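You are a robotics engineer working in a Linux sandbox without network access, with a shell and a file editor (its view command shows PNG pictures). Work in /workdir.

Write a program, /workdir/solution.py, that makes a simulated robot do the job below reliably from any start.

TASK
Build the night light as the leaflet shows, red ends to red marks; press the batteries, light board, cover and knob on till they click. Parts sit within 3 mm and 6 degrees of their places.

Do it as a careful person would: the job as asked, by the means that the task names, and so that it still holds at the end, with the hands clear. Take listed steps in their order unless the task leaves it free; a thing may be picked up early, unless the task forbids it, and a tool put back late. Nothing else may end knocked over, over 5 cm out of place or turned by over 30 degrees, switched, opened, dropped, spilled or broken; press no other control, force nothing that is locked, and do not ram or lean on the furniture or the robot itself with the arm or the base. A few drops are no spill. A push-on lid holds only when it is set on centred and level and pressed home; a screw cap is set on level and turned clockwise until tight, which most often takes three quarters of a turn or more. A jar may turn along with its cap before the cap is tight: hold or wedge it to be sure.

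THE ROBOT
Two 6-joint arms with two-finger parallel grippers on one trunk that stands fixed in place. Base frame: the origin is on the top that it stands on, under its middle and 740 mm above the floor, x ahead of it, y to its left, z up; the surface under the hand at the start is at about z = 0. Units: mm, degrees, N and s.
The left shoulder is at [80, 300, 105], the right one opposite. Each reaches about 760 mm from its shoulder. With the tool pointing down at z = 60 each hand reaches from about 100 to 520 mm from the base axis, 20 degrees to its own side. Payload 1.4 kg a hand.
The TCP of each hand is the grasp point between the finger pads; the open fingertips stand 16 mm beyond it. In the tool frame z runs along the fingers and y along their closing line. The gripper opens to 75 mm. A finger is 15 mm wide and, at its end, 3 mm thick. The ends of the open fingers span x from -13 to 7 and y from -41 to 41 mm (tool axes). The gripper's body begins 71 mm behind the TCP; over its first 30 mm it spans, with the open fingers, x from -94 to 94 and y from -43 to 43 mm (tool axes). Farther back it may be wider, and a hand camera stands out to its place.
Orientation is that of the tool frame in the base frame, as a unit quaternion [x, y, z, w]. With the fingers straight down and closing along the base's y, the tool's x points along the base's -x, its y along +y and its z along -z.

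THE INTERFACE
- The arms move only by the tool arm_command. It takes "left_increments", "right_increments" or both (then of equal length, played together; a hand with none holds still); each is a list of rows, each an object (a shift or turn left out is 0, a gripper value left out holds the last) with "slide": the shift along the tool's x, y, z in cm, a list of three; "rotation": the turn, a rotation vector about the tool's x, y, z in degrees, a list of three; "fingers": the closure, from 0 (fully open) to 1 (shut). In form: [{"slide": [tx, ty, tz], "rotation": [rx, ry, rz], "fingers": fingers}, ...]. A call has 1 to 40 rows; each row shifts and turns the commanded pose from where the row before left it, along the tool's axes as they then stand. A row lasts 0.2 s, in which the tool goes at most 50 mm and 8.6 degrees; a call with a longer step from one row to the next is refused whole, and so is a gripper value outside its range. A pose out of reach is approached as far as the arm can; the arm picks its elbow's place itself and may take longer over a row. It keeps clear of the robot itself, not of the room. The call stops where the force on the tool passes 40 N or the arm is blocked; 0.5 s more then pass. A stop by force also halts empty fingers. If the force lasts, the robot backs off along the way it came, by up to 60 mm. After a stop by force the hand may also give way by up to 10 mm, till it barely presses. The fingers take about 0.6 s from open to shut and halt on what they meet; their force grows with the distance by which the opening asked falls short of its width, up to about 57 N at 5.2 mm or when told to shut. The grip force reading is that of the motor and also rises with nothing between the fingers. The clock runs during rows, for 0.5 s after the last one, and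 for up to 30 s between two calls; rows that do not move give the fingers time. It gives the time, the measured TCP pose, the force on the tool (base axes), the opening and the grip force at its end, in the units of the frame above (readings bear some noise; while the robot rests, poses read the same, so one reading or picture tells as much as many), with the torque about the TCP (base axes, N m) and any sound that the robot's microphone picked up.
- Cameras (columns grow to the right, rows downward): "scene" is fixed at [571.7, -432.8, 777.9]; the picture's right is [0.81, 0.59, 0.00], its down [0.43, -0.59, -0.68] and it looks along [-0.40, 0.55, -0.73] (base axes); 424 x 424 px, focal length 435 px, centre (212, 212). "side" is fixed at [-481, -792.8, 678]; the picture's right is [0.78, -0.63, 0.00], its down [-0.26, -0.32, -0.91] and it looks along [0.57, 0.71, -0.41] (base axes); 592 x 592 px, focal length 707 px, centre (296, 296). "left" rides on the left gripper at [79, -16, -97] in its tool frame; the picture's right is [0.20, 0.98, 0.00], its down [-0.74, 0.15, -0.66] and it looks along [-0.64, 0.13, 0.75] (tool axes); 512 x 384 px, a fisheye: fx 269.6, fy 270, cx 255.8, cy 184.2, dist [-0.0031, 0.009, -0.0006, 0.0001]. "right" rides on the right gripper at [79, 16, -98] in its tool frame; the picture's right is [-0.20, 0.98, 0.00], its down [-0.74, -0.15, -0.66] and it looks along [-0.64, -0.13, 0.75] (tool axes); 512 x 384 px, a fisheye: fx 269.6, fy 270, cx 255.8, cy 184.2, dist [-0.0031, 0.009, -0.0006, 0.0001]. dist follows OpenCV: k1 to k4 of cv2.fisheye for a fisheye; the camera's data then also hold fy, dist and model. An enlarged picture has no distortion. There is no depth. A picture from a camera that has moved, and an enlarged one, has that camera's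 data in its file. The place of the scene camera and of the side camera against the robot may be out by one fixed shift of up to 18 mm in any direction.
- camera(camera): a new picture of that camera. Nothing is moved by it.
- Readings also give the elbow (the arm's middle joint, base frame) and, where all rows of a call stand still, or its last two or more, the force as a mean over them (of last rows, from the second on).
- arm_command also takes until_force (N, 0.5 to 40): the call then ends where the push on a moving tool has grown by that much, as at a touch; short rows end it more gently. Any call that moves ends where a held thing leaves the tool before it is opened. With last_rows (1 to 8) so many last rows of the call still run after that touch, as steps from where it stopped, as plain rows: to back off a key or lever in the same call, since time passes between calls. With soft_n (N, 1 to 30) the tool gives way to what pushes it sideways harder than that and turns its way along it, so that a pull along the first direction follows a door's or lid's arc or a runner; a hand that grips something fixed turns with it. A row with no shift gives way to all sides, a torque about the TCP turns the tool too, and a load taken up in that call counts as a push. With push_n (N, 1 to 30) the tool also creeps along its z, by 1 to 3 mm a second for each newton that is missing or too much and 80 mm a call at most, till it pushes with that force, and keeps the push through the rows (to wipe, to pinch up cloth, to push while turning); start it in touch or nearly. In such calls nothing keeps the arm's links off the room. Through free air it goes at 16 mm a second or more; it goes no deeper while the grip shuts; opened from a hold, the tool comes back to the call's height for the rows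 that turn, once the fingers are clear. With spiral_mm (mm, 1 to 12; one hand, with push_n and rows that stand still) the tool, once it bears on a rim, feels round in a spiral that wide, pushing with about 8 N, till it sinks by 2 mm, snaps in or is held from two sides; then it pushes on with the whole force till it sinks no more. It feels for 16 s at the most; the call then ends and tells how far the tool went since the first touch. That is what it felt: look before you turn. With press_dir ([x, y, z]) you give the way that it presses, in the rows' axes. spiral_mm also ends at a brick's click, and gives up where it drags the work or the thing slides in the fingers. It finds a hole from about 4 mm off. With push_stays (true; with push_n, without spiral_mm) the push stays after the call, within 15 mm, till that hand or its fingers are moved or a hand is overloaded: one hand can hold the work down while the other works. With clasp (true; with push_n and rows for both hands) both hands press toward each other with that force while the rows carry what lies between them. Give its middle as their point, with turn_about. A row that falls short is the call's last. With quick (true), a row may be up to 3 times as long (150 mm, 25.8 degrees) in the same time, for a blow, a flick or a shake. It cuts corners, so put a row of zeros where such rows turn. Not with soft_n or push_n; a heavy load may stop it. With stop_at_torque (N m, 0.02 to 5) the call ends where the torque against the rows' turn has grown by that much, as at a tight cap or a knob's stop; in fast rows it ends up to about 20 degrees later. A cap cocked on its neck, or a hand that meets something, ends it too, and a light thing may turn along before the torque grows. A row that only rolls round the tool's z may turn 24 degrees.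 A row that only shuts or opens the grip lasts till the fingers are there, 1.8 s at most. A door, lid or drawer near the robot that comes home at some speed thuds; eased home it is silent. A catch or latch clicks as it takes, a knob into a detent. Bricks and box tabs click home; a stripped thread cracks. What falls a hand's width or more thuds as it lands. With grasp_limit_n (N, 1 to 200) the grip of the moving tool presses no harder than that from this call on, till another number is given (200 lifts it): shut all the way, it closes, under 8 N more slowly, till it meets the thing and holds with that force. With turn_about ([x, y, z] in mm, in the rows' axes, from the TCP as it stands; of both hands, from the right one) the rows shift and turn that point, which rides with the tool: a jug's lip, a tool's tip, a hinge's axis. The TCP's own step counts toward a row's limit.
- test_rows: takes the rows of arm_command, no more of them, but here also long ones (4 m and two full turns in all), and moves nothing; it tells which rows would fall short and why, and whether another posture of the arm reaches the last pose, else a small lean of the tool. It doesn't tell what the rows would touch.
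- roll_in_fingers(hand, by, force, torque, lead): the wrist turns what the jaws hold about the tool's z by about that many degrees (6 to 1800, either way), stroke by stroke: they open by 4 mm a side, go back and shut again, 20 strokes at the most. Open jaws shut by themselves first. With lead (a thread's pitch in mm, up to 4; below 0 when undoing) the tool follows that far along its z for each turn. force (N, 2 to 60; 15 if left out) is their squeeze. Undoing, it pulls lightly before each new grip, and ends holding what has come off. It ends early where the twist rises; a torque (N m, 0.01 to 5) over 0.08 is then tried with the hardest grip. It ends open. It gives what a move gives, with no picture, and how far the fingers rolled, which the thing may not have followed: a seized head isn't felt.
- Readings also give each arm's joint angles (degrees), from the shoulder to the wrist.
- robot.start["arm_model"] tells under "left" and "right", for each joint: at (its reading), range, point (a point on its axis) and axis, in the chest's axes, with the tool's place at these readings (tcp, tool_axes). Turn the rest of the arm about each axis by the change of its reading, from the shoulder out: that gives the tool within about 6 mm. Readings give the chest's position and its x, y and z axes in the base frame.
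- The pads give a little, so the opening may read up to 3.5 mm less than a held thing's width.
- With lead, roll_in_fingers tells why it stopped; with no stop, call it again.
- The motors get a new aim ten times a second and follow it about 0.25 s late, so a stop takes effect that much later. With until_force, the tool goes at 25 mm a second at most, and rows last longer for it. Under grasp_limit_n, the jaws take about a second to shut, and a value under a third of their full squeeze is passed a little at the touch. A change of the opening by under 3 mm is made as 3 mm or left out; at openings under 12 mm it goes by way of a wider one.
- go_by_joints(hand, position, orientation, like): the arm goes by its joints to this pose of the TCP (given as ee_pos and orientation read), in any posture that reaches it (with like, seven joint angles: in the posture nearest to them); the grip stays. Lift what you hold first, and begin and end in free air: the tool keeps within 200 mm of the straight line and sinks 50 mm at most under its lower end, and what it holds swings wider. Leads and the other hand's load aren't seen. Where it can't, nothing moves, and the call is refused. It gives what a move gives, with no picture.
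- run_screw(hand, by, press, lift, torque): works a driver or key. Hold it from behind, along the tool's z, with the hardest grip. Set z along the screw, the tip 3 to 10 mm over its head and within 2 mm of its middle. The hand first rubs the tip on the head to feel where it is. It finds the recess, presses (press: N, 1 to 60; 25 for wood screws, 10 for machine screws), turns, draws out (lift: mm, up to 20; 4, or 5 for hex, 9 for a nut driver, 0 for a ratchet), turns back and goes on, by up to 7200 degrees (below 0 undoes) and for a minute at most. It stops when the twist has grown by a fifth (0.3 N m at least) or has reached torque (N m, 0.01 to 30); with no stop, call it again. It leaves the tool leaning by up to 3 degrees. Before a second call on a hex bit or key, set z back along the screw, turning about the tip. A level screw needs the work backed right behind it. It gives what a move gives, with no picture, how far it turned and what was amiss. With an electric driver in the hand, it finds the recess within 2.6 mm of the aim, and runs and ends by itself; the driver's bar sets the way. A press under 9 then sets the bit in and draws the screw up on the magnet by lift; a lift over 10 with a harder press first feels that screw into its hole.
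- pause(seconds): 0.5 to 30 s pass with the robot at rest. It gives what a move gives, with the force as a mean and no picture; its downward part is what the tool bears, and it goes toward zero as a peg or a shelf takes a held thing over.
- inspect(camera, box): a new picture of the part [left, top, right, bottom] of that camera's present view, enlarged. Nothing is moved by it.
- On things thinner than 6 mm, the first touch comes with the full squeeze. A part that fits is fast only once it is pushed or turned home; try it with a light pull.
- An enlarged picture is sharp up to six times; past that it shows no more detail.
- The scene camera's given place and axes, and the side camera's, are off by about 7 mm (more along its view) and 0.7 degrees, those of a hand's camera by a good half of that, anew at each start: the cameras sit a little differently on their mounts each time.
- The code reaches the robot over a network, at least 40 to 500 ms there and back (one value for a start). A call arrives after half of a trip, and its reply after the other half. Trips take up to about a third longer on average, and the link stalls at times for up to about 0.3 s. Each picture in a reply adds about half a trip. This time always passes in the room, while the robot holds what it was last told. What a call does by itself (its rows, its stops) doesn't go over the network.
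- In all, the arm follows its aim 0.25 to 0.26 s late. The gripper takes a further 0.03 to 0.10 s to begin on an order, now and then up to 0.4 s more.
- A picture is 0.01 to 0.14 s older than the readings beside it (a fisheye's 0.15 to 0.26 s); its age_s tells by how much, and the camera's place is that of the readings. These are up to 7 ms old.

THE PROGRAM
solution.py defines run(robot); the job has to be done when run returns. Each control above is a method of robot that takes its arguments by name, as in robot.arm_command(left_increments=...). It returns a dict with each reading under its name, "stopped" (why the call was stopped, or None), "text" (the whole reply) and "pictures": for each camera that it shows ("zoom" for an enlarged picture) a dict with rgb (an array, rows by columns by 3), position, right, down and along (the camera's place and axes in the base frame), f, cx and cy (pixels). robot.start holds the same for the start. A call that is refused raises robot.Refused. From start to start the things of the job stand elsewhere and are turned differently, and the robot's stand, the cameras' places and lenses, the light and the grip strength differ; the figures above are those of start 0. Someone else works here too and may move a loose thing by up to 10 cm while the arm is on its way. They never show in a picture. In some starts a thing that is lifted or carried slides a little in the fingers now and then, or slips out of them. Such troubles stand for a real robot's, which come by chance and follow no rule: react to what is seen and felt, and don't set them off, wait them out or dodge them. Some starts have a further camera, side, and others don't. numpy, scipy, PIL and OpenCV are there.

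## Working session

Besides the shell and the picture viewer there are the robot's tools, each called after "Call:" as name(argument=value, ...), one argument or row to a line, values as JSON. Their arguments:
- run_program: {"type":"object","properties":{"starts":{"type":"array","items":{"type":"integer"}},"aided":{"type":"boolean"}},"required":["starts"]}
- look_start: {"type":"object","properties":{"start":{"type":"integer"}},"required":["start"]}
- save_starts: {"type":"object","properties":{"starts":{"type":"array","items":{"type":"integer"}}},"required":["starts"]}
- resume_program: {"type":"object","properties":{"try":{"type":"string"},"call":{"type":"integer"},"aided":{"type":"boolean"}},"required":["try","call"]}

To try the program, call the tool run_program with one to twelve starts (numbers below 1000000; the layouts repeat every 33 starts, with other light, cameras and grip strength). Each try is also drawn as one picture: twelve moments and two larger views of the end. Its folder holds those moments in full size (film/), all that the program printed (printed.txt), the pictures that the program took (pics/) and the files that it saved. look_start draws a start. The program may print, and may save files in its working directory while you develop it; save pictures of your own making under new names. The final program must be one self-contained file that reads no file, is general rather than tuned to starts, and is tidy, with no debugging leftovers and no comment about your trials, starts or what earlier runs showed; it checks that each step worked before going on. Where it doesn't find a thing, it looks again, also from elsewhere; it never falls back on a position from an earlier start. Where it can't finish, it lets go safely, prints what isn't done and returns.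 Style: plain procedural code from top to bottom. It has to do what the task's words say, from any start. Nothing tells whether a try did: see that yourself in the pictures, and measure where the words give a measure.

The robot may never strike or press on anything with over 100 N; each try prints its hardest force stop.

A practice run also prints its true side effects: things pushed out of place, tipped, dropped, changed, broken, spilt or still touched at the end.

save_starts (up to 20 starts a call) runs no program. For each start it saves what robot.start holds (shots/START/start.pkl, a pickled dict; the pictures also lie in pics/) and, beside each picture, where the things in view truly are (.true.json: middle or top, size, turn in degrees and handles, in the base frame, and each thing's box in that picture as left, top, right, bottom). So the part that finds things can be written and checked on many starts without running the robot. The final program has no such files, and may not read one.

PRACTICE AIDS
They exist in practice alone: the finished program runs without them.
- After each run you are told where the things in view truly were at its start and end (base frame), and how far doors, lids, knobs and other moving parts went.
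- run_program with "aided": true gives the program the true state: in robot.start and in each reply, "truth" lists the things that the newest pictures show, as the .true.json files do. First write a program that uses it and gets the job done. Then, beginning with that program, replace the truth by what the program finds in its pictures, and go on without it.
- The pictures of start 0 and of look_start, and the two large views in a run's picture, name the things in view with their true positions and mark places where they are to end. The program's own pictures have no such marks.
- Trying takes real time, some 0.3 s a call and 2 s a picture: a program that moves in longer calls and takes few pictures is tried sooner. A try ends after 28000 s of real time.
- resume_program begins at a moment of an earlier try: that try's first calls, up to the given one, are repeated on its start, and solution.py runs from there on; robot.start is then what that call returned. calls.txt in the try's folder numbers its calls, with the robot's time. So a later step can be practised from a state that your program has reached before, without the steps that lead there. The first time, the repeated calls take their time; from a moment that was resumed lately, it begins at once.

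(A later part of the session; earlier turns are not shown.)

```bash
cd /workdir && cat lib/10_geometry* lib/20_models* lib/30_vision*
```

```text
"""Builds the night light: two batteries, light board, cover, knob and four panels go onto the lamp base.

All lengths are in mm. A pose is a 4 x 4 matrix; most functions also take stacks of poses.
"""
import cv2
import numpy as np
from scipy.spatial import ConvexHull
from scipy.spatial.transform import Rotation

X, Y, Z = range(3)


# ---------------------------------------------------------------- poses

def shift(x=0.0, y=0.0, z=0.0):
    offset = np.stack(np.broadcast_arrays(x, y, z), -1)
    T = np.tile(np.eye(4), offset.shape[:-1] + (1, 1))
    T[..., :3, 3] = offset
    return T


def turn(axis, degrees):
    angle, i, j = np.radians(degrees), (axis + 1) % 3, (axis + 2) % 3
    T = np.tile(np.eye(4), np.shape(angle) + (1, 1))
    T[..., i, i] = T[..., j, j] = np.cos(angle)
    T[..., j, i], T[..., i, j] = np.sin(angle), -np.sin(angle)
    return T


def pose(axes, position):
    T = shift(*position)
    T[:3, :3] = axes
    return T


def inv(T):
    return np.linalg.inv(T)


def apply(T, points):
    return np.asarray(points, float) @ np.swapaxes(T[..., :3, :3], -1, -2) + (T[..., None, :3, 3] if T.ndim > 2 else T[:3, 3])


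def nudge(step):
    """The pose that shifts by step[:3] and turns by the rotation vector step[3:] (degrees)."""
    step = np.asarray(step, float)
    T = shift(step[..., 0], step[..., 1], step[..., 2])
    T[..., :3, :3] = Rotation.from_rotvec(np.radians(step[..., 3:].reshape(-1, 3))).as_matrix().reshape(T.shape[:-2] + (3, 3))
    return T


def gap(A, B):
    """The step, in A's axes, that nudges A to B."""
    D = inv(A) @ B
    spin = Rotation.from_matrix(D[..., :3, :3].reshape(-1, 3, 3)).as_rotvec().reshape(D.shape[:-2] + (3,))
    return np.concatenate([D[..., :3, 3], np.degrees(spin)], -1)


def length(v):
    return np.linalg.norm(v, axis=-1)


def spread(mm, degrees):
    """Covariance of a pose."""
    return np.diag(np.r_[np.broadcast_to(mm, 3), np.broadcast_to(degrees, 3)] ** 2.0)


def ramp(x, low, high):
    return np.clip((x - low) / (high - low), 0.0, 1.0)


# ---------------------------------------------------------------- the arms

SIDE = {"left": 1.0, "right": -1.0}
FOOT = {hand: shift(60, 300 * side, 105) for hand, side in SIDE.items()}
SHOULDER, UPPER, FORE, BEND, WRIST = 20.0, 264.0, 252.25, 13.75, 74.0
WRIST_TO_TCP = shift(44.0, 0, 166.3)
JOINT_RANGE = np.array([(-148, 148), (-88, 118), (24, 175), (-88, 88), (-80, 80), (-118, 118)]).T
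DOWN = turn(Y, 180)


def frames(q, hand):
    """Frames of the upper arm, forearm, wrist link, roll housing and tool at the joint angles q."""
    q = np.moveaxis(np.asarray(q, float), -1, 0)
    upper = FOOT[hand] @ turn(Z, q[0]) @ shift(SHOULDER) @ turn(Y, q[1])
    fore = upper @ shift(z=UPPER) @ turn(Y, q[2] - BEND)
    wrist = fore @ shift(z=FORE) @ turn(Y, q[3] + BEND)
    housing = wrist @ shift(z=WRIST) @ turn(X, q[4])
    return upper, fore, wrist, housing, housing @ turn(Z, q[5]) @ WRIST_TO_TCP


def solve_joints(tool, hand):
    """Elbow-up joint angles for a tool pose; where the arm is too short, the elbow is straight."""
    W = inv(FOOT[hand]) @ tool @ inv(WRIST_TO_TCP)
    swing = np.degrees(np.arctan2(W[..., 1, 3], W[..., 0, 3]))
    M = turn(Z, -swing) @ W
    pitch = np.arctan2(-M[..., 0, 2], -M[..., 2, 2]) + np.pi
    r, z = M[..., 0, 3] - SHOULDER - WRIST * np.sin(pitch), M[..., 2, 3] - WRIST * np.cos(pitch)
    fold = np.arccos(np.clip((r * r + z * z - UPPER ** 2 - FORE ** 2) / (2 * UPPER * FORE), -1, 1))
    lift = np.arctan2(r, z) - np.arctan2(FORE * np.sin(fold), UPPER + FORE * np.cos(fold))
    tilt, roll = -np.arcsin(np.clip(M[..., 1, 2], -1, 1)), np.arctan2(M[..., 1, 0], M[..., 1, 1])
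    lift, fold, pitch, tilt, roll = np.degrees([lift, fold, pitch, tilt, roll])
    return np.stack([swing, lift, fold + BEND, pitch - lift - fold - BEND, tilt, roll], -1)


def joint_room(q):
    """Degrees by which the joints stay inside their working ranges."""
    return np.minimum(q - JOINT_RANGE[0], JOINT_RANGE[1] - q).min(-1)


# An arm's errors: joint offsets, the pose of its foot, the sag of four joints, and what is left over at the tool.
ARM_SPREAD = np.r_[2, 2, 2, 3.5, 3, 3, 12, 8, 8, 1, 1.5, 0.3, 0.4, 0.4, 1.5, 1.5, 0.7, 0.7, 0.7, 0.22, 0.22, 0.22]
OFFSETS, STAND, SAG, LEFT_OVER = slice(0, 6), slice(6, 12), slice(12, 16), slice(16, 22)


def joint_errors(errors, q, hand):
    *links, tool = frames(q, hand)
    weight = tool[..., :3, :] @ [-35, 0, -90, 1]
    levers = [np.cross(link[..., :3, axis], weight - link[..., :3, 3])[..., 2] for link, axis in zip(links, (Y, Y, Y, X))]
    sag = -errors[..., SAG] * np.stack(levers, -1) / 300
    return errors[..., OFFSETS] + np.concatenate([0 * sag[..., :1], sag, 0 * sag[..., :1]], -1)


def true_frames(errors, q, hand):
    """Where the links and the tool truly are when the joints read q."""
    stand = FOOT[hand] @ nudge(errors[..., STAND]) @ inv(FOOT[hand])
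    *links, tool = (stand @ link for link in frames(q + joint_errors(errors, q, hand), hand))
    return links + [tool @ nudge(errors[..., LEFT_OVER])]


def true_joints(errors, tool, hand):
    """What the joints must read for the tool to be truly at this pose."""
    stand = FOOT[hand] @ nudge(errors[STAND]) @ inv(FOOT[hand])
    q = solve_joints(inv(stand) @ tool @ inv(nudge(errors[LEFT_OVER])), hand)
    return q - joint_errors(errors, q - errors[OFFSETS], hand)


# ---------------------------------------------------------------- shapes made of convex solids

# name: log(R/G), log(B/G) and log brightness against the grey table, and the spread of the hue in degrees
COLOURS = {
    "table": (0, 0, 0, 0), "dark": (0, 0, -1.2, 0), "white": (0, 0, 0.3, 0), "metal": (0, 0, -0.1, 0),
    "shade": (0, 0, -1.0, 0), "red": (0.9, -0.05, -0.7, 16), "orange": (0.55, -0.55, -0.4, 22),
    "wood": (0.16, -0.40, -0.1, 16), "yellow": (0.17, -0.8, -0.1, 14), "brown": (0.33, -0.30, -0.9, 14),
    "green": (-0.6, -0.6, -0.7, 14), "cell": (-0.5, -0.28, -0.8, 16), "blue": (-0.45, 0.52, -0.5, 20),
    "purple": (0.38, 0.62, -0.7, 22), "paper": (0, 0, 0.2, 0)}
NAMES = list(COLOURS)
TONES = np.array(list(COLOURS.values()), float)
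CHROMA = np.exp(TONES[:, :3] @ [[2, -1, -1], [-1, -1, 2], [3, 3, 3]] / 3) @ (np.eye(3) - 1 / 3)


def box(x, y, z):
    return np.array([(i, j, k) for i in x for j in y for k in z], float)


def drum(x, y, z, radius, sides=24):
    """An upright cylinder."""
    a = np.arange(sides) * 2 * np.pi / sides
    return np.array([(x + radius * np.cos(t), y + radius * np.sin(t), k) for k in z for t in a])


def patch(x, y, z):
    """A printed mark on a level face."""
    return box(x, y, (z, z + 0.05))


def model_of(solids):
    """Planes and edges of a list of (corner points, colour name)."""
    planes, first, ends, normals, owner, count = [], [], [], [], [], 0
    for n, (points, _) in enumerate(solids):
        hull = ConvexHull(points)
        eq = hull.equations
        face = (np.abs(eq[:, None] - eq[None]).max(-1) < 1e-6).argmax(1)
        first.append(sum(map(len, planes)))
        planes.append(eq[np.unique(face)])
        for i, beside in enumerate(hull.neighbors):
            for k, j in enumerate(beside):
                if i < j and face[i] != face[j]:
                    ends.append(count + np.delete(hull.simplices[i], k))
                    normals.append((eq[i, :3], eq[j, :3]))
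                    owner.append(n)
        count += len(points)
    return {"points": np.vstack([p for p, _ in solids]), "planes": np.vstack(planes).astype(np.float32),
            "first": np.array(first), "ends": np.array(ends), "normals": np.array(normals), "owner": np.array(owner),
            "colour": np.array([NAMES.index(c) for _, c in solids])}


# ---------------------------------------------------------------- the kit

PANELS = {"wave": "blue", "hill": "green", "mountain": "purple", "sun": "orange"}
BATTERIES = ("first battery", "second battery")
SLOT_Y, RACK_Y, TAB = (2.5, 13.5, 24.5, 35.5), (-69, -23, 23, 69), 14.0
SHEET = shift(y=-96.5) @ turn(X, 62)


def base_solids():
    solids = [(box((-75, 75), (-50, 50), (0, 10)), "wood"),
              (np.vstack([box((-71.6, 71.6), (-46.6, 46.6), (10, 13)), box((-68.6, 68.6), (-43.6, 43.6), (16,))]), "dark"),
              (patch((-56.2, -48), (2.9, 35.1), 16), "red"), (drum(0, -28, (16, 30), 7.4, 12), "dark"),
              (drum(0, -28, (30, 30.5), 7.4, 12), "metal"), (drum(0, -28, (30.5, 53), 3, 12), "metal")]
    for side in (-1, 1):
        x = 40.1 * side
        solids += [(patch((-37.2, -26.9), (19 + 2.9 * side, 19 + 9.1 * side), 16), "yellow"),
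                   (patch((x - 25.2, x - 16), (-11.7, -9.5), 16), "white"),
                   (patch((x + 16.1, x + 23.5), (-10, -7.3), 16), "red"), (patch((x + 18.5, x + 21.1), (-12.3, -4.9), 16), "red"),
                   (box((x + 25.8, x + 28.5), (-33.9, -22.1), (16, 30.7)), "red"),
                   (box((x - 25.8, x - 28.5), (-33.9, -22.1), (16, 30.7)), "metal"),
                   (box((-44.5, 44.5), (19 + 19 * side, 19 + 22.3 * side), (16, 19)), "dark"),
                   (box((41 * side, 44.5 * side), (0, 38), (16, 19)), "dark")]
        solids += [(box((x + 18 * a, x + 24 * a), (-28 + 7.6 * b, -28 + 10 * b), (16, 26)), "dark")
                   for a in (-1, 1) for b in (-1, 1)]
    return solids


def cover_solids():
    slots = [(patch((-30.5, 30.5), (y - 2.45, y + 2.45), 43.2), "shade") for y in SLOT_Y]
    return [(box((-75, 75), (-50, 50), (0, 31.8)), "wood"), (box((-42, 42), (-5.7, 43.7), (31.8, 43.2)), "wood"),
            (drum(0, -28, (31.8, 31.85), 4.55, 12), "shade")] + slots


def board_solids():
    diodes = [(patch((x - 1.8, x + 1.8), (y - 1.85, y + 1.85), 14.3), "yellow")
              for x in -21 + 10.41 * np.arange(6) for y in (-7.77, 7.77)]
    return [(box((-40, 40), (-18, 18), (0, 14.25)), "white"), (patch((-37.8, -28.6), (-16.2, 16.2), 14.3), "red")] + diodes


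def battery_solids():
    return [(drum(0, 0, ends, 7.1)[:, [2, 0, 1]], colour) for ends, colour in (((-25, 10.35), "cell"), ((10.35, 24.25), "red"))]


def knob_solids():
    return [(np.vstack([drum(0, 0, (0, 15), 10.9), drum(0, 0, (17,), 9.4)]), "dark")]


def panel_top(name, x):
    """Height of a panel's upper edge over the foot of its tab."""
    x = np.abs(x)
    if name == "wave":
        return 45 + 4 * np.cos(2 * np.pi * x / 30)
    if name == "hill":
        return 64 - 9 * np.cos(2 * np.pi * x / 70)
    if name == "mountain":
        return np.interp(x, (0, 22, 38, 60), (100, 78, 90, 70))
    return np.where(x <= 42, 86 + np.sqrt(np.maximum(42 ** 2 - x ** 2, 0)), 80)


def slab(outline):
    return np.array([(x, y, z) for x, z in outline for y in (-2, 2)], float)


def panel_solids(name):
    if name == "sun":
        arc = np.linspace(0, np.pi, 19)
        pieces = [box((-60, 60), (-2, 2), (TAB, 80)), slab([(42, 70), *zip(42 * np.cos(arc), 86 + 42 * np.sin(arc)), (-42, 70)])]
    else:
        x = {"wave": np.linspace(-60, 60, 25), "hill": np.linspace(-60, 60, 19), "mountain": (-60, -38, -22, 0, 22, 38, 60)}[name]
        pieces = [slab([(a, TAB), (b, TAB), (a, panel_top(name, a)), (b, panel_top(name, b))]) for a, b in zip(x, x[1:])]
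    return [(piece, PANELS[name]) for piece in [box((-30, 30), (-2, 2), (0, TAB))] + pieces]


def rack_solids():
    walls = [(box((-35, 35), (y + 2.5 * side, y + 8.5 * side), (6, 19)), "brown") for y in RACK_Y for side in (-1, 1)]
    return [(box((-35, 35), (-87, 87), (0, 6)), "brown")] + walls


def rest_solids():
    return [(box((-32, 32), (-40, 40), (0, 3)), "brown")]


def leaflet_solids():
    return [(apply(SHEET, box((-210, 210), (0, 297), (-3, 0))), "paper")]


def hand_solids(opening):
    """The fingers and the gripper's body in the tool's frame."""
    sections = ((15.5, -4.7, 6.1, 0.1, 2.95), (2, -16.6, 6.15, 0, 5.25), (-13, -30.35, 6.55, 0.9, 7.9),
                (-46, -60.3, 6.2, 2.9, 22.05), (-58, -76.3, 6.2, 3.9, 26.5))
    solids = [(box((-94, 8), (-70, 70), (-92, -58)), "dark")]
    for side in (-1, 1):
        rings = [box((x0, x1), (side * (opening / 2 + y0), side * (opening / 2 + y1)), (z,)) for z, x0, x1, y0, y1 in sections]
        solids += [(np.vstack(pair), "dark") for pair in zip(rings, rings[1:])]
    return solids


SOLIDS = {"leaflet": leaflet_solids(), "base": base_solids(), "cover": cover_solids(), "rack": rack_solids(), "rest": rest_solids(),
          "board": board_solids(), **{name: battery_solids() for name in BATTERIES}, "knob": knob_solids(),
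          **{name: panel_solids(name) for name in PANELS}}
MODELS = {name: model_of(solids) for name, solids in SOLIDS.items()}

# Plainer shapes, to keep clear of.
BULK = {name: model_of([(points, "dark") for points in solids]) for name, solids in {
    "base": [box((-75, 75), (-50, 50), (0, 16)), box((-45, 45), (-3, 41), (0, 19)), box((-7, 7), (-35, -21), (0, 31)),
             box((-3, 3), (-31, -25), (0, 53))]
            + [box((x + 18 * a, x + 29 * a), (-38, -18), (0, 31)) for x in (-40, 40) for a in (-1, 1)],
    "cover": [box((-75, 75), (-50, 50), (0, 32)), box((-42, 42), (-5.7, 43.7), (0, 44))],
    "rack": [box((-35, 35), (-87, 87), (0, 19))], "board": [box((-40, 40), (-18, 18), (0, 14.3))],
    **{name: [drum(0, 0, (-25, 25), 7.3, 12)[:, [2, 0, 1]]] for name in BATTERIES}, "knob": [drum(0, 0, (0, 17), 11.2, 12)],
    "rest": [box((-32, 32), (-40, 40), (0, 3))] + [box((8 * a, 24 * a), (-32, 32), (0, 13)) for a in (-1, 1)],
    "leaflet": [np.vstack([box((-218, 218), (-105, 105), (0,)), box((-218, 218), (32, 55), (272,))])],
    "wave": [box((-60, 60), (-2, 2), (0, 49))], "hill": [box((-60, 60), (-2, 2), (0, 73))],
    "mountain": [slab([(-60, 0), (60, 0), (60, 70), (38, 90), (0, 100), (-38, 90), (-60, 70)])],
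    "sun": [box((-60, 60), (-2, 2), (0, 80)), drum(0, 86, (-2, 2), 43, 12)[:, [0, 2, 1]]]}.items()}

# In the order of the leaflet: what each part goes onto, and its place there.
PLACES = {"first battery": ("base", shift(-40.1, -28, 27.5)), "second battery": ("base", shift(40.1, -28, 27.5)),
          "board": ("base", shift(0, 19, 16)), "cover": ("base", shift(0, 0, 10)), "knob": ("cover", shift(0, -28, 33)),
          **{name: ("cover", shift(0, y, 30)) for name, y in zip(PANELS, SLOT_Y)}}


# ---------------------------------------------------------------- pictures

def log_colour(rgb):
    v = np.log(np.asarray(rgb, np.float32) + 6.0)
    return np.stack([v[..., 0] - v[..., 1], v[..., 2] - v[..., 1], v.mean(-1)], -1)


def table_tone(rgb):
    """Tone of the grey table: the commonest near-neutral colour among the brighter pixels."""
    f = log_colour(cv2.GaussianBlur(rgb, (0, 0), 1.5)[::3, ::3]).reshape(-1, 3)
    f = f[(np.hypot(f[:, 0] - 0.05, f[:, 1] + 0.05) < 0.27) & (f[:, 2] > 4.3)]
    if len(f) < 100:
        return np.array([0.03, -0.03, 5.0], np.float32)
    tone = np.median(f, 0)
    for _ in range(3):
        near = f[np.hypot(f[:, 0] - tone[0], f[:, 1] - tone[1]) < 0.06]
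        tone = np.median(near, 0) if len(near) else tone
    return tone


def prepare(picture, usual=None):
    """A picture with its colours put relative to the table's; usual is the tone that this camera mostly shows."""
    pic = dict(picture)
    rgb = np.ascontiguousarray(picture["rgb"])
    tone = table_tone(rgb)
    if usual is not None and (length(tone[:2] - usual[:2]) > 0.06 or abs(tone[2] - usual[2]) > 0.35):
        tone = usual
    smooth = cv2.GaussianBlur(rgb.astype(np.float32), (0, 0), 0.7)
    pic["tone"] = tone
    pic["feature"] = log_colour(smooth) - tone
    pic["balanced"] = smooth * np.exp(-np.array([tone[0], 0, tone[1]], np.float32) - tone[2])
    pic["size"], pic["open"] = np.array(rgb.shape[1::-1]), np.ones(rgb.shape[:2], np.float32)
    pic["camera"] = pose(np.array([picture["right"], picture["down"], picture["along"]]).T, picture["position"])
    return pic


def project(pic, P):
    """Pixel of points given in the camera's frame."""
    P = np.asarray(P, float)
    if pic.get("model") == "fisheye":
        r = np.hypot(P[..., 0], P[..., 1]) + 1e-9
        a = np.arctan2(r, P[..., 2])
        k = a * np.polyval(np.r_[pic["dist"][::-1], 1.0], np.minimum(a * a, 2.0)) / r
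    else:
        k = 1.0 / np.maximum(P[..., 2], 1e-3)
    return np.stack([pic["cx"] + pic["f"] * k * P[..., 0], pic["cy"] + pic.get("fy", pic["f"]) * k * P[..., 1]], -1) - 0.5


def rays(pic, uv):
    """Unit directions of pixels in the camera's frame."""
    m = (np.asarray(uv, float) + 0.5 - [pic["cx"], pic["cy"]]) / [pic["f"], pic.get("fy", pic["f"])]
    if pic.get("model") == "fisheye":
        r = np.hypot(m[..., 0], m[..., 1]) + 1e-9
        a = r
        for _ in range(3):
            a = r / np.polyval(np.r_[pic["dist"][::-1], 1.0], a * a)
        return np.concatenate([m * (np.sin(a) / r)[..., None], np.cos(a)[..., None]], -1)
    d = np.concatenate([m, np.ones(m.shape[:-1] + (1,))], -1)
    return d / length(d)[..., None]


def inside(pic, uv, border=0.0):
    return np.all((uv >= border) & (uv <= pic["size"] - 1 - border), -1)


def sample(image, uv):
    uv = uv.astype(np.float32)
    return cv2.remap(image, uv[..., 0], uv[..., 1], cv2.INTER_LINEAR, borderMode=cv2.BORDER_REPLICATE)


def likeness(feature, colour):
    """From 0 to 1: how much these pixels look like the colour with this number."""
    a, b, light = feature[..., 0], feature[..., 1], feature[..., 2]
    ra, rb, _, width = TONES[colour]
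    strength, name = np.hypot(a, b), NAMES[colour]
    if width:
        off = np.degrees(np.arctan2(a * rb - b * ra, a * ra + b * rb))
        like = ramp(strength / np.hypot(ra, rb), 0.2, 0.6) * np.exp(-0.5 * (off / width) ** 2)
        return like * ramp(strength, 1.05, 0.8) if name in ("wood", "brown") else like
    grey = ramp(strength, 0.3, 0.15)
    if name == "dark":
        return grey * ramp(light, -0.3, -0.9)
    if name == "shade":
        return ramp(light, -0.3, -0.9)
    if name in ("white", "paper"):
        return grey * ramp(light, -0.5, 0.15)
    return grey * ramp(light, -1.1, -0.6)


def colour_map(pic, colour, blur):
    key = ("map", colour, blur)
    if key not in pic:
        pic[key] = cv2.GaussianBlur(likeness(pic["feature"], colour).astype(np.float32), (0, 0), blur)
    return pic[key]


# ---------------------------------------------------------------- fitting a shape to a picture

def cast_rays(model, T, directions):
    """Distance to the model at pose T (camera frame) along each ray, and the solid that is met (-1: none)."""
    back = inv(T)
    planes = model["planes"]
    toward = (directions @ back[:3, :3].T).astype(np.float32) @ planes[:, :3].T
    toward[toward == 0] = 1e-9
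    t = -(planes[:, :3] @ back[:3, 3].astype(np.float32) + planes[:, 3]) / toward
    enter = np.maximum.reduceat(np.where(toward < 0, t, -np.inf), model["first"], axis=1)
    leave = np.minimum.reduceat(np.where(toward > 0, t, np.inf), model["first"], axis=1)
    enter[(enter > leave) | (enter < 0)] = np.inf
    distance = enter.min(1)
    return distance, np.where(np.isfinite(distance), enter.argmin(1), -1)


def colours_along(scene, directions):
    """Distance, model number and colour that each ray meets first in a list of (model, pose)."""
    distance = np.full(len(directions), np.inf)
    which, colour = np.full(len(directions), -1), np.zeros(len(directions), int)
    for n, (model, T) in enumerate(scene):
        d, solid = cast_rays(model, T, directions)
        nearer = d < distance
        distance[nearer], which[nearer], colour[nearer] = d[nearer], n, model["colour"][solid[nearer]]
    return distance, which, colour


def outline_samples(pic, model, T, others, spacing=7.0):
    """Points on the visible edges where the model's colour changes, with both colours and the edge's normal."""
    eye = inv(T)[:3, 3]
    A, B = model["points"][model["ends"]].transpose(1, 0, 2)
    facing = np.einsum("ijk,ik->ij", model["normals"], eye - A) > 0
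    ahead = (apply(T, A)[:, 2] > 20) & (apply(T, B)[:, 2] > 20)
    edge = np.flatnonzero((facing[:, 0] != facing[:, 1]) & ahead)
    pixels = length(project(pic, apply(T, A[edge])) - project(pic, apply(T, B[edge])))
    count = np.where(pixels > 2.5, np.clip(np.round(pixels / spacing), 1, 120), 0).astype(int)
    edge = np.repeat(edge, count)
    t = (np.arange(len(edge)) - np.repeat(np.cumsum(count) - count, count) + 0.5) / np.repeat(count, count)
    P = A[edge] + t[:, None] * (B - A)[edge]
    uv = project(pic, apply(T, P))
    keep = inside(pic, uv, 4)
    edge, t, P, uv = edge[keep], t[keep], P[keep], uv[keep]
    way = project(pic, apply(T, P + 1e-3 * (B - A)[edge])) - uv
    normal = way[:, ::-1] * [1, -1] / (length(way)[:, None] + 1e-12)
    outward = model["normals"][edge].sum(1)
    normal *= np.sign(np.sum((project(pic, apply(T, P + 0.01 * outward)) - uv) * normal, 1))[:, None]
    probes = rays(pic, uv[None] + np.array([-2.2, -0.3, 0.3, 2.2])[:, None, None] * normal).reshape(-1, 3)
    distance, which, colour = (v.reshape(4, -1) for v in colours_along([(model, T)] + list(others), probes))
    own, depth = model["colour"][model["owner"][edge]], length(apply(T, P))
    keep = (which[1] == 0) & (colour[0] == own) & (colour[1] == own) & (colour[2] != own) & (colour[2] == colour[3])
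    keep &= (distance[1] > depth - 4.0) & (distance[2] > depth - 1.5) & (distance[3] > depth - 4.0)
    for side in (-7.0, 7.0):
        keep &= colours_along(others, rays(pic, uv + side * normal))[0] > depth - 2.0
    return {"edge": edge[keep], "t": t[keep], "P": P[keep], "normal": normal[keep], "own": own[keep], "beyond": colour[2][keep]}


def find_edges(pic, samples, uv, reach):
    """Offset along each sample's normal to the best edge between its two colours, and how sure that is."""
    steps = np.arange(-reach - 3, reach + 4.0)
    line = uv[:, None] + steps[None, :, None] * samples["normal"][:, None]
    across = samples["normal"][:, None, ::-1] * [1.2, -1.2]
    rgb, feature = (sum(sample(pic[k], line + s * across) for s in (-1, 0, 1)) / 3 for k in ("balanced", "feature"))
    signal, score = np.zeros(line.shape[:2]), np.zeros((len(uv), len(steps) - 4))
    for own, beyond in set(zip(samples["own"], samples["beyond"])):
        m = (samples["own"] == own) & (samples["beyond"] == beyond)
        tinted = [(c, sign) for c, sign in ((own, 1), (beyond, -1)) if TONES[c, 3]]
        brighter = np.sign(TONES[own, 2] - TONES[beyond, 2])
        if not tinted or "shade" in (NAMES[own], NAMES[beyond]) or (NAMES[own], NAMES[beyond]) == ("dark", "wood"):
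            signal[m] = brighter * rgb[m].mean(-1)
            light = brighter * feature[m][..., 2]
            score[m] = ramp(light[:, :-4] - light[:, 4:], 0.05, 0.4)
            if NAMES[own] == "dark" and not tinted:
                score[m] *= ramp(np.hypot(feature[m][:, :-4, 0], feature[m][:, :-4, 1]), 0.45, 0.25)
            continue
        hue = CHROMA[own] - CHROMA[beyond]
        signal[m] = rgb[m] @ (hue / length(hue))
        for c, sign in tinted:
            like = sign * likeness(feature[m], c)
            score[m] += ramp(like[:, :-4] - like[:, 4:], 0.05, 0.5) / len(tinted)
    slope = signal[:, 1:-3] - signal[:, 3:-1]
    left, mid, right = slope[:, :-2], slope[:, 1:-1], slope[:, 2:]
    peak = (mid >= left) & (mid > right) & (mid > 0.01)
    offset = steps[3:-3] + np.where(peak, 0.5 * (left - right) / np.minimum(left - 2 * mid + right, -1e-9), 0)
    sure = peak * score[:, 1:-1] * np.sqrt(np.maximum(mid, 0) / (mid.max(1, keepdims=True).clip(1e-6)))
    sure *= inside(pic, line[:, 3:-3], 2)
    best = (sure * np.exp(-0.5 * (offset / (0.7 * reach)) ** 2)).argmax(1)
    rows = np.arange(len(uv))
    return offset[rows, best], sure[rows, best]


def edge_slopes(pic, T, P, normal):
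    """Pixels of the points, and how they move along their normals with each part of a nudge."""
    C = apply(T, P)
    uv = project(pic, C)
    g = np.stack([np.sum((project(pic, C + 0.01 * axis) - uv) * normal, 1) / 0.01 for axis in T[:3, :3].T], 1)
    return uv, np.hstack([g, np.radians(np.cross(P, g))])


def fit_pose(pic, model, T, doubt, others=(), prior=None, reaches=(12, 12, 8, 5, 4, 3)):
    """Refine the model's pose T in the camera's frame by its edges. doubt is the covariance of the prior pose.

    Gives the pose, its covariance, the share of its edge points that were found, and their number; also the step
    from there to the pose that the edges alone tell, with its covariance (noise)."""
    prior = T if prior is None else prior
    known, close = inv(doubt), max(1.5, 0.3 * pic["f"] / length(T[:3, 3]))
    for n, reach in enumerate(reaches):
        if n % 2 == 0:
            samples = outline_samples(pic, model, T, others)
        if len(samples["P"]) < 8:
            return {"pose": prior, "doubt": doubt, "share": 0.0, "count": 0}
        uv, J = edge_slopes(pic, T, samples["P"], samples["normal"])
        offset, sure = find_edges(pic, samples, uv, reach)
        step, pull = np.zeros(6), gap(T, prior)
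        for scale in (reach, 0.6 * reach, max(0.4 * reach, close), max(0.4 * reach, close)):
            weight = sure * np.maximum(1 - ((offset - J @ step) / (1.5 * scale)) ** 2, 0) ** 2
            weight *= min(1.0, 80.0 / (weight.sum() + 1e-9))
            total = known + J.T @ (weight[:, None] * J)
            step = np.linalg.solve(total, known @ pull + J.T @ (weight * offset))
        T = T @ nudge(step)
        found = (sure > 0.2) & (np.abs(offset - J @ step) < close)
    noise = inv(total - known + 1e-5 * np.eye(6))
    return {"pose": T, "doubt": inv(total), "share": float(found.mean()), "count": int(found.sum()),
            "step": noise @ J.T @ (weight * (offset - J @ step)), "noise": noise}


def match_colours(pic, model, T, others, reach):
    """Slide the model's coloured patches over the picture by up to reach pixels: best score and moved pose."""
    uv = project(pic, apply(T, model["points"]))
    low, high = uv.min(0), uv.max(0)
    rim = 0.15 * max(high - low)
    low, high = np.maximum(low - rim, -reach), np.minimum(high + rim, pic["size"] + reach)
    if (high - low).min() < 4:
        return 0.0, T
    cell = max(1.0, np.sqrt(np.prod(high - low) / 1500))
    grid = np.stack(np.meshgrid(np.arange(low[0], high[0], cell), np.arange(low[1], high[1], cell)), -1)
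    _, solid = cast_rays(model, T, rays(pic, grid).reshape(-1, 3))
    label = np.where(solid >= 0, model["colour"][solid], -1).reshape(grid.shape[:2])
    n = int(np.ceil(reach / cell))
    wide = np.stack(np.meshgrid(*(low[k] + cell * np.arange(-n, label.shape[1 - k] + n) for k in (0, 1))), -1)
    behind = colours_along(others, rays(pic, wide).reshape(-1, 3))[0] > length(apply(T, model["points"])).min()
    seen = (inside(pic, wide) & behind.reshape(wide.shape[:2])).astype(np.float32)
    score, shares = np.zeros((2 * n + 1, 2 * n + 1)), 0.0
    for colour in np.unique(label[label >= 0]):
        area = (label == colour).astype(np.float32)
        ring = cv2.dilate(area, np.ones((7, 7))) - area
        like = sample(colour_map(pic, colour, round(0.5 * cell + 0.5)), wide) * seen
        means = [cv2.matchTemplate(like, m, cv2.TM_CCORR) / (cv2.matchTemplate(seen, m, cv2.TM_CCORR) + 0.25 * m.sum() + 1)
                 for m in (area, ring)]
        share = min(area.sum(), 25.0) * (1.0 if TONES[colour, 3] or NAMES[colour] == "dark" else 0.3)
        score += 1.25 * share * (means[0] - means[1])
        shares += share
    if not shares:
        return 0.0, T
    v, u = np.unravel_index(score.argmax(), score.shape)
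    middle = (low + high) / 2
    a, b = rays(pic, middle), rays(pic, middle + cell * np.array([u - n, v - n]))
    return float(score.max() / shares), nudge(np.r_[0, 0, 0, np.degrees(np.cross(a, b))]) @ T
```

```bash
cd /workdir && cat lib/35_* lib/40_* lib/50_* lib/55_*
```

```text
# ---------------------------------------------------------------- the leaflet, which stands in the arms' way

LEAFLET_FACE = """
..............................
.:::::...:::..................
......:::....:::.....::.....:.
..............................
..++:....++:.....:::....WWWw..
.+#+###::+++++:.:+++:..wWWWWw.
.:++##+.::++++.:+++++:.:++W+:.
.....:......:.....:::....:::..
......:::.....::.....::.....:.
......::.............:......:.
..ww:.....+b:....+gg.....pp...
.ww++www..:++....:++.....++...
.wwwwwww.wwwww...w::w...w:::..
.wwwwwww..:ww....:ww....:ww...
.:....w:...........::.:.......
......:w....:ow.....wwwwwwww..
...wo.......#p+.....wWWWoWWw..
...:o:.....:bb#.....ww++++Ww..
...:+:.....WW++w....wWWWWWWw..
...www.....wWWW.....wWWWWWWw..
..............................""".split()
INKS = {".": (0, 0, -0.05), ":": (0, 0, -0.34), "+": (0.04, -0.03, -0.73), "#": (0, 0, -1.14), "w": (0.07, -0.11, -0.32),
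        "W": (0.16, -0.24, -0.66), "b": (-0.15, 0.2, -1), "g": (-0.19, -0.18, -0.74), "p": (0.12, 0.21, -0.96), "o": (0.32, -0.15, -0.79)}


def leaflet_match(pic, poses, columns, blur):
    """How well the picture agrees with the leaflet's face at each of these poses in the camera's frame."""
    stress = np.float32([2.5, 2.5, 1])
    face = np.float32([[INKS[c] for c in row] for row in LEAFLET_FACE]) * stress
    face = cv2.resize(face, (columns, round(0.7 * columns)), interpolation=cv2.INTER_AREA)
    x, y = np.meshgrid(*((np.arange(n) + 0.5) / n for n in face.shape[1::-1]))
    points, face = apply(SHEET, np.stack([420 * x - 210, 297 - 297 * y, 0 * x], -1).reshape(-1, 3)), face.reshape(-1, 3)
    if ("ink", blur) not in pic:
        ink = pic["feature"] * stress
        ink[..., 2] -= cv2.blur(cv2.morphologyEx(ink[..., 2], cv2.MORPH_CLOSE, np.ones((41, 41))), (21, 21))
        pic["ink", blur] = cv2.GaussianBlur(ink, (0, 0), blur)
    scores = []
    for part in np.array_split(poses, len(poses) // 4000 + 1):
        uv = project(pic, apply(part, points))
        seen = (inside(pic, uv) * sample(pic["open"], uv))[..., None].astype(np.float32)
        count = seen.sum(1, keepdims=True) + 1e-3
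        a, b = (seen * (v - (seen * v).sum(1, keepdims=True) / count) for v in (sample(pic["ink", blur], uv), face))
        match = (a * b).sum((1, 2)) / np.sqrt(((a * a).sum((1, 2)) + 0.01 * count[:, 0, 0]) * (b * b).sum((1, 2)) + 1e-6)
        scores.append(match * ramp(count[:, 0, 0] / len(points), -0.1, 0.45))
    return np.concatenate(scores)


def refine_leaflet(pic, T, mm, degrees, random):
    """The best pose of the leaflet near T in the camera's frame, and how well it agrees."""
    steps, size = np.zeros((1, 6)), np.array([mm, mm, 0.5 * mm, 0.3 * degrees, 0.3 * degrees, degrees])
    for n in range(12):
        steps = np.vstack([steps[:1], steps[random.integers(len(steps), size=200)] + random.normal(0, 1, (200, 6)) * size * 0.72 ** n])
        scores = leaflet_match(pic, T @ nudge(steps), *((15, 4.0) if n < 3 else (30, 1.8)))
        steps = steps[np.argsort(0.004 * length(steps / size) ** 2 - scores)[:12]]
    return T @ nudge(steps[0]), float(scores.max())


def spot_leaflet(pic, camera, random):
    """The likeliest pose of the leaflet in the frame of a camera at this pose, and how well it agrees."""
    x, y, facing = (v.ravel() for v in np.meshgrid(np.arange(240, 900, 20), np.arange(-660, 661, 20), np.arange(-72, 73, 8)))
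    poses = inv(camera) @ shift(x, y) @ turn(Z, np.degrees(np.arctan2(y, x)) - 90 + facing)
    poses = poses[inside(pic, project(pic, apply(poses @ SHEET, [(0, 120, 0)])[:, 0]), -40)]
    if not len(poses):
        return np.eye(4), 0.0
    scores, found = leaflet_match(pic, poses, 15, 4.0), []
    for _ in range(4):
        T = poses[scores.argmax()]
        found.append(refine_leaflet(pic, T, 14.0, 5.0, random))
        scores[length(poses[:, :3, 3] - T[:3, 3]) < 50] = -1
    return max(found, key=lambda match: match[1])


# ---------------------------------------------------------------- what is known: one Kalman filter for arms and things

ARM_PART = {hand: np.arange(22) + 22 * n for n, hand in enumerate(SIDE)}
THING_PART = {name: np.arange(6) + 44 + 6 * n for n, name in enumerate(MODELS)}


def arm_errors(job, hand):
    return job["state"][ARM_PART[hand]]


def tool_pose(job, hand):
    return true_frames(arm_errors(job, hand), job["arms"][hand]["q"], hand)[-1]


def camera_pose(job, hand):
    return tool_pose(job, hand) @ job["arms"][hand]["mount"]


def anchor_of(job, name):
    """The thing with a pose of its own that this one is or sits on, and its place there."""
    return job["fitted"].get(name, (name, np.eye(4)))


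def thing_pose(job, name):
    anchor, place = anchor_of(job, name)
    return job["anchors"][anchor] @ nudge(job["state"][THING_PART[anchor]]) @ place


def thing_poses(job):
    """Poses of all the things that are known and in no hand."""
    carried = [name for name, (holder, _) in job["fitted"].items() if holder in job["anchors"]]
    return {name: thing_pose(job, name) for name in (*job["anchors"], *carried)}


def expect(job, name, T, doubt):
    """Forget what was known of a thing, and take it to be about at T."""
    part = THING_PART[name]
    job["fitted"].pop(name, None)
    job["anchors"][name], job["state"][part] = T, 0
    job["doubt"][part], job["doubt"][:, part] = 0, 0
    job["doubt"][np.ix_(part, part)] = doubt


def forget(job, name):
    job["anchors"].pop(name, None)
    job["fitted"].pop(name, None)


def whole(job, name):
    """The shape of a thing with all that sits on it."""
    parts = [(name, np.eye(4))] + [(part, place) for part, (holder, place) in job["fitted"].items() if holder == name]
    return model_of([(apply(place, points), colour) for part, place in parts for points, colour in SOLIDS[part]])


def place_of(job, name):
    holder, place = PLACES[name]
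    return thing_pose(job, holder) @ place


def loosen(job, name, mm, degrees):
    """Allow for a thing having slid on the table."""
    part = THING_PART[anchor_of(job, name)[0]]
    job["doubt"][np.ix_(part, part)] += spread((mm, mm, 0), (0, 0, 0 if name == "knob" else degrees))


def predict(job, hand, name, state, q=None):
    """A thing's pose in the frame of a hand's camera, and how that depends on the state."""
    (anchor, place), arm = anchor_of(job, name), job["arms"][hand]
    part = np.r_[ARM_PART[hand], THING_PART[anchor]]
    states = state[part] + 0.01 * np.eye(29, 28, -1)
    cameras = true_frames(states[:, :22], np.tile(arm["q"] if q is None else q, (29, 1)), hand)[-1] @ arm["mount"]
    T = inv(cameras) @ job["anchors"][anchor] @ nudge(states[:, 22:]) @ place
    slopes = np.zeros((6, len(state)))
    slopes[:, part] = gap(T[0], T[1:]).T / 0.01
    return T[0], slopes


def play_of(job, name):
    """Covariance of a part's pose against the thing that it sits on."""
    if name not in job["fitted"]:
        return spread(0, 0)
    return spread((1, 0.5, 0.5), (2, 0.5, 0.7)) if name in PANELS else spread(0.6, 1)


def renew_left_over(job, hand):
    """The unexplained part of an arm's error holds only near where it was last seen."""
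    arm, part = job["arms"][hand], ARM_PART[hand][LEFT_OVER]
    keep = 0.8 * np.exp(-length((arm["q"] - arm["looked from"]) * JOINT_TRAVEL) / 200)
    arm["looked from"] = arm["q"]
    job["state"][part] *= keep
    job["doubt"][part] *= keep
    job["doubt"][:, part] *= keep
    job["doubt"][part, part] += (1 - keep ** 2) * ARM_SPREAD[LEFT_OVER] ** 2


def believe(job, hand, name, fit, limit=80):
    """Take in a thing's fitted pose, unless it is too unlike what was expected."""
    state, doubt = job["state"], job["doubt"]
    size, eye = np.ptp(MODELS[name]["points"], axis=0).max(), inv(fit["pose"])[:3, 3]
    depth = np.r_[eye, 0, 0, 0] * (0.3 + length(eye) / 500) / size
    noise = fit["noise"] + np.outer(depth, depth) + spread(0.15 + length(eye) / 2000, 0.05 + (10 + length(eye) / 10) / size)
    noise += play_of(job, name)
    for _ in range(3):
        T, slopes = predict(job, hand, name, state)
        surprise = gap(T, fit["pose"]) + fit["step"] + slopes @ (state - job["state"])
        weight = inv(slopes @ doubt @ slopes.T + noise)
        oddness = surprise @ weight @ surprise
        if oddness > 16:
            weight = inv(slopes @ doubt @ slopes.T + noise * oddness / 16)
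        gain = doubt @ slopes.T @ weight
        state = job["state"] + gain @ surprise
    fit["oddness"] = oddness
    if oddness > limit:
        return False
    doubt = doubt - gain @ slopes @ doubt
    job["state"], job["doubt"] = state, (doubt + doubt.T) / 2
    return True


# ---------------------------------------------------------------- keeping clear

def along(T, start, end, radius, count):
    """A row of balls (x, y, z, radius) fixed to the frames T."""
    centres = apply(T, np.linspace(start, end, count))
    return np.concatenate([centres, np.full(centres.shape[:-1] + (1,), float(radius))], -1)


def hand_balls(hand, opening):
    """Balls (x, y, z, radius) that cover the hand, in the tool's frame."""
    finger = ((14, -3.5, 4.5, 1.5, 2), (8, -9, 4, 2.2, 2.5), (2, -14, 3.5, 2.6, 3), (-5, -20, 3, 3.3, 4),
              (-13, -26, 2, 4.4, 5), (-24, -35, 0, 7, 8), (-36, -45, -2, 10, 11), (-52, -80, -5, 14, 17))
    balls = [(x, side * (opening / 2 + y), z, r) for z, x0, x1, y, r in finger for x in np.linspace(x0, x1, 3) for side in (-1, 1)]
    balls += [(x, y, -78, 25) for x in (-76, -44, -12) for y in (-27, 27)] + [(-44, 0, -112, 38), (-44, 0, -145, 38)]
    return np.array(balls + [(x, -SIDE[hand] * y, z, r) for x, y, z, r in ((84, 16, -106, 25), (52, 8, -114, 16), (20, 0, -120, 18))])


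def load_balls(name, grip):
    """Small balls along the edges of a held thing, in the tool's frame."""
    points = MODELS[name]["points"]
    low, high = points.min(0), points.max(0)
    grid = box(*(np.linspace(a, b, 2 + int((b - a) / 35)) for a, b in zip(low, high)))
    return np.c_[apply(grip, grid), np.ones(len(grid))]


def body_balls(job, hand, q, balls):
    """At the joint angles q: the balls of the upper arm, and those of the rest of the arm with the given tool balls."""
    upper, fore, wrist, housing, tool = true_frames(arm_errors(job, hand), q, hand)
    centres = apply(tool, balls[:, :3])
    outer = [np.concatenate([centres, np.broadcast_to(balls[:, 3:], centres.shape[:-1] + (1,))], -1),
             along(wrist, (0, 0, 0), (-25, 0, WRIST), 55, 2), along(fore, (-45, 0, 20), (-10, 0, FORE - 50), 48, 5)]
    return along(upper, (0, 0, 0), (0, 0, UPPER), 48, 6), np.concatenate(outer, -2)


def robot_balls(job, hand, parked=False):
    """Balls that cover the other arm, the pole between the arms and their feet."""
    other = OTHER[hand]
    balls = [*body_balls(job, other, PARKED[other] if parked else job["arms"][other]["q"], hand_balls(other, 75)[36:]),
             along(np.eye(4), (0, 0, 20), (0, 0, 60), 58, 2), along(np.eye(4), (-15, 0, 80), (-165, 0, 600), 36, 14)]
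    return np.vstack(balls + [along(FOOT[h], (0, 0, -80), (0, 0, -20), 50, 3) for h in SIDE])


def surroundings(job, hand, without=None, parked=False):
    """What an arm has to keep clear of, without one thing if so told, and with the other arm where it is or parked."""
    shapes = [(BULK[name], T) for name, T in thing_poses(job).items() if name != without] + [(PLATE, FOOT[h] @ shift(z=-105)) for h in SIDE]
    planes = [model["planes"] @ inv(T) for model, T in shapes]
    unknown = [name for name in BULK if name not in (*thing_poses(job), "rest", *(arm["holds"] for arm in job["arms"].values()))]
    floor = max([BULK[name]["points"][:, 2].max() + 8 for name in unknown], default=0.0)
    starts = np.cumsum([0] + [len(p) for p in planes])
    return {"planes": np.vstack(planes).astype(np.float32), "balls": robot_balls(job, hand, parked),
            "first": np.concatenate([start + model["first"] for start, (model, _) in zip(starts, shapes)]),
            "bounds": ConvexHull(job["known ground"]).equations, "floor": floor}


def clearance(job, hand, q, balls, room):
    """Least distance between the arm and the room at each of the joint angles q."""
    upper, outer = body_balls(job, hand, q, balls)
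    centres, radii, n = outer[..., :3], outer[..., 3], len(balls)
    outside = centres.astype(np.float32) @ room["planes"][:, :3].T + room["planes"][:, 3]
    free = np.maximum.reduceat(outside, room["first"], axis=-1).min(-1)
    free = np.minimum(free, WALL_GAP - (centres[..., :2] @ room["bounds"][:, :2].T + room["bounds"][:, 2]).max(-1))
    free = np.minimum(free, centres[..., 2] - np.minimum(room["floor"], 140 + np.maximum(centres[..., 0] - 60, 0)) + 1.5 * (radii < 3.5))
    squares = np.sum(centres ** 2, -1)[..., None] + np.sum(room["balls"][:, :3] ** 2, -1) - 2 * centres @ room["balls"][:, :3].T
    free = np.minimum(free, (np.sqrt(np.abs(squares)) - room["balls"][:, 3]).min(-1))
    own = length(centres[..., :n, None, :] - upper[..., None, :, :3]) - upper[..., None, :, 3]
    free[..., :n] = np.minimum(free[..., :n], own.min(-1))
    return (free - radii).min(-1)


PLATE = model_of([(box((-40, 40), (-102, 102), (0, 12)), "dark")])
OTHER = {"left": "right", "right": "left"}
WALL_GAP = 175.0


def escape(job, hand, q, balls, room):
    """Small steps that lead from the joint angles q out of a narrow place."""
    steps, free = [q], clearance(job, hand, q[None], balls, room)[0]
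    while free < 24 and len(steps) < 14:
        tool = frames(steps[-1], hand)[-1]
        out = np.array([0, 0, 1]) - tool[:3, 2]
        ways = np.vstack([(0, 0, 1), -tool[:3, 2], out, job["random"].normal(0.4 * out, 1, (100, 3))])
        turns = job["random"].normal(0, 1.2, (len(ways), 6)) * (0, 0, 0, 1, 1, 1) * (np.arange(len(ways)) > 2)[:, None]
        ways = 9 * ways / length(ways)[:, None]
        q = solve_joints(shift(*ways.T) @ tool @ nudge(turns), hand)
        after = clearance(job, hand, q, balls, room)
        fit = (joint_room(q) > min(1.5, joint_room(steps[-1]))) & (after > free - 0.5)
        if not fit.any():
            break
        best = np.where(fit, after + 0.15 * ways @ out, -np.inf).argmax()
        steps, free = steps + [q[best]], after[best]
    return steps


def route(job, hand, goal, balls, room):
    """Joint angles to pass on the way to the goal, or None where no clear way is found."""
    out, into = (escape(job, hand, q, balls, room) for q in (job["arms"][hand]["q"], goal))
    stops = way_between(job, hand, out[-1], into[-1], balls, room)
    return stops and out[1:] + stops + into[-2::-1]


def way_between(job, hand, start, goal, balls, room):
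    """Grow a tree of clear moves from either end till the two meet, then cut the corners."""
    random, ends = job["random"], clearance(job, hand, np.array([start, goal]), balls, room)

    def toward(a, b, margin):
        """The clear part of the straight way from a to b, and whether that is all of it."""
        q = np.linspace(a, b, 2 + int(np.abs((b - a) * JOINT_TRAVEL).sum() / 16))
        near = [end - 1.0 + 0.08 * np.abs((q - p) * JOINT_TRAVEL).sum(-1) for end, p in zip(ends, (start, goal))]
        need = np.minimum(margin, np.minimum(*near))
        for k in range(1, len(q), 12):
            blocked = clearance(job, hand, q[k:k + 12], balls, room) < need[k:k + 12]
            if blocked.any():
                return q[:k + blocked.argmax()], False
        return q, True

    def nearest(tree, q):
        return tree[length((np.array([way[-1] for way in tree]) - q) * JOINT_TRAVEL).argmin()]

    trees, aim = ([[start]], [[goal]]), goal
    for n, margin in enumerate(np.linspace(22, 12, 700)):
        way = nearest(trees[n % 2], aim)
        clear, _ = toward(way[-1], aim, margin)
        way = way + [clear[len(clear) * 3 // 4]]
        other = nearest(trees[1 - n % 2], way[-1])
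        if toward(way[-1], other[-1], margin)[1]:
            break
        trees[n % 2].append(way)
        aim = start + random.uniform(-0.2, 1.2, 6) * (goal - start) + random.normal(0, 1, 6) * random.uniform(4, 30)
        aim = np.clip(aim + random.uniform(0, 1) * (PARKED[hand] - aim) * (0, 1, 1, 1, 1, 0), *(JOINT_RANGE + [[3], [-3]]))
    else:
        return None
    stops = way + other[::-1] if n % 2 == 0 else other + way[::-1]
    for _ in range(3):
        points = [q for a, b in zip(stops, stops[1:]) for q in np.linspace(a, b, 3, endpoint=False)][::-1]
        stops = stops[-1:]
        while points:
            last = next((k for k in range(len(points) - 1, 0, -1) if toward(stops[-1], points[k], margin)[1]), 0)
            stops, points = stops + [points[last]], points[last + 1:]
        if len(stops) == 2:
            return [goal]
    return stops[-2::-1]


JOINT_TRAVEL = np.array([6.5, 6.5, 6.0, 4.5, 3.0, 2.0])
PARKED = {hand: np.array([8 * side, -35, 88, 80, 0, 0]) for hand, side in SIDE.items()}


# ---------------------------------------------------------------- moving

FRICTION = 0.18
STIFFNESS = np.array([80, 80, 80, 10, 10, 10])


class Trouble(Exception):
    """The job cannot be finished."""


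class Setback(Exception):
    """A step did not work; it is to be planned anew."""


def read_pose(reply, hand):
    return pose(Rotation.from_quat(reply[hand + "_orientation"]).as_matrix(), reply[hand + "_ee_pos"])


def take_readings(job, reply):
    for hand, arm in job["arms"].items():
        arm["read"] = read_pose(reply, hand)
        arm["q"] = solve_joints(arm["read"], hand)
        arm["opening"] = reply[hand + "_opening"]
        arm["force"] = np.array(reply.get(hand + "_mean force", reply[hand + "_force"]))
    job["clicks"] += any(sound in str(reply.get("heard")) for sound in ("snap", "click"))


def send(job, hand, joints, opening=None, **options):
    """Command the arm through these joint angles. Gives why it stopped, or None."""
    arm = job["arms"][hand]
    poses = frames(np.vstack([arm["aim"], joints]), hand)[-1]
    rows = [{"slide": (step[:3] / 10).tolist(), "rotation": step[3:].tolist()} for step in gap(poses[:-1], poses[1:]).round(6)]
    if opening is not None:
        rows[0]["fingers"] = float(np.clip(1 - opening / 75, 0, 1))
    for k in range(0, len(rows), 40):
        reply = job["robot"].arm_command(**{hand + "_increments": rows[k:k + 40]}, **options)
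        take_readings(job, reply)
        arm["aim"] = arm["q"] if reply["stopped"] else joints[min(k + 40, len(rows)) - 1]
        SAY(job, '  STOPPED', reply["stopped"], arm["opening"], only=reply["stopped"])
        if arm["holds"] and arm["opening"] < 0.4 * arm["width"]:
            name, arm["holds"] = arm["holds"], None
            job["last seen"][name] = (tool_pose(job, hand) @ arm["grip"])[:3, 3]
            raise Setback("the " + name + " slipped out of the fingers")
        if reply["stopped"]:
            return reply["stopped"]
    return None


def learn_droop(arm, moved):
    """In free air a joint trails its aim by its droop, and by its friction in the way that it moved."""
    lag = arm["aim"] - arm["q"]
    droop = arm["droop"] + 0.6 * ramp(np.abs(moved), 0.1, 0.3) * (lag - FRICTION * np.sign(moved) - arm["droop"])
    arm["droop"] = np.clip(np.clip(droop, lag - 1.5 * FRICTION, lag + 1.5 * FRICTION), -2.5, 2.5)


def glide(job, hand, goal, stride=10.0, free=True, opening=None, **options):
    """Move the tool straight to a true pose, by at most stride mm a row."""
    arm, start = job["arms"][hand], tool_pose(job, hand)
    step, before = gap(start, goal), arm["q"]
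    count = int(max(length(step[:3]) / stride, length(step[3:]) / 3)) + 1
    path = true_joints(arm_errors(job, hand), start @ nudge(step * np.arange(1, count + 1)[:, None] / count), hand)
    path += arm["droop"] + FRICTION * np.clip((path - before) / 0.25, -1, 1)
    lead = np.linspace(arm["aim"], path[0], 2 + int(np.abs(path[0] - arm["aim"]).max() / 3))[1:-1]
    stopped = send(job, hand, np.vstack([lead, path, path[-1], path[-1]]), opening, **options)
    if free and not stopped:
        learn_droop(arm, arm["q"] - before)
    return stopped


def settle(job, hand, goal, within=0.7, point=(0, 0, 0), tries=5):
    """Steer by the readings until a point of the tool is where it is at the true pose goal."""
    for _ in range(tries):
        miss = gap(tool_pose(job, hand) @ shift(*point), goal @ shift(*point))
        if length(miss[:3]) < within and length(miss[3:]) < 0.8:
            return True
        glide(job, hand, goal)
    SAY(job, '    unsettled', miss)
    return False


def swing(job, hand, stops, stride=35.0, **options):
    """Move by the joints through these stops. Tells whether the arm got there."""
    arm, joints = job["arms"][hand], []
    q = arm["aim"]
    for stop in np.array(stops) + arm["droop"]:
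        path = frames(np.linspace(q, stop, 41), hand)[-1]
        steps = gap(path[:-1], path[1:])
        count = int(1.5 * 40 * max(length(steps[:, :3]).max() / stride, length(steps[:, 3:]).max() / 8)) + 1
        ease = np.arange(1, count + 1) / count
        joints += list(q + (stop - q) * (ease ** 2 * (3 - 2 * ease))[:, None])
        moved, q = stop - q, stop
    if send(job, hand, np.array(joints + joints[-1:]), **options):
        return False
    if np.abs(arm["aim"] - arm["q"]).max() > 4:
        arm["aim"] = arm["q"]
        return False
    learn_droop(arm, moved / 5)
    return True


def arm_balls(job, hand, opening=None):
    """Balls that cover a hand and what it holds."""
    arm = job["arms"][hand]
    balls = hand_balls(hand, max(arm["opening"], opening or 0))
    return np.vstack([balls, load_balls(arm["holds"], arm["grip"])]) if arm["holds"] else balls


def travel(job, hand, goal, opening=None):
    """Go round whatever is in the way to the joint angles goal. Tells whether the arm got there."""
    for _ in range(3):
        stops = route(job, hand, goal, arm_balls(job, hand, opening), surroundings(job, hand))
        if stops and swing(job, hand, stops, 25.0 if job["arms"][hand]["holds"] else 40.0, opening=opening):
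            return True
    return False


def park(job, hand):
    return length(job["arms"][hand]["q"] - PARKED[hand]) < 3 or travel(job, hand, PARKED[hand])


def set_fingers(job, hand, opening, **options):
    send(job, hand, [job["arms"][hand]["aim"]] * 3, opening, **options)


def yielding(job, hand, force, point):
    """By how many degrees the aims of the joints must lead them to press with this force at a point of the tool."""
    places = (frames(job["arms"][hand]["q"] + 0.01 * np.eye(7, 6, -1), hand)[-1] @ shift(*point))[:, :3, 3]
    levers = (places[1:] - places[0]) / np.radians(0.01) / 1000
    return np.degrees(levers @ force / STIFFNESS)
```

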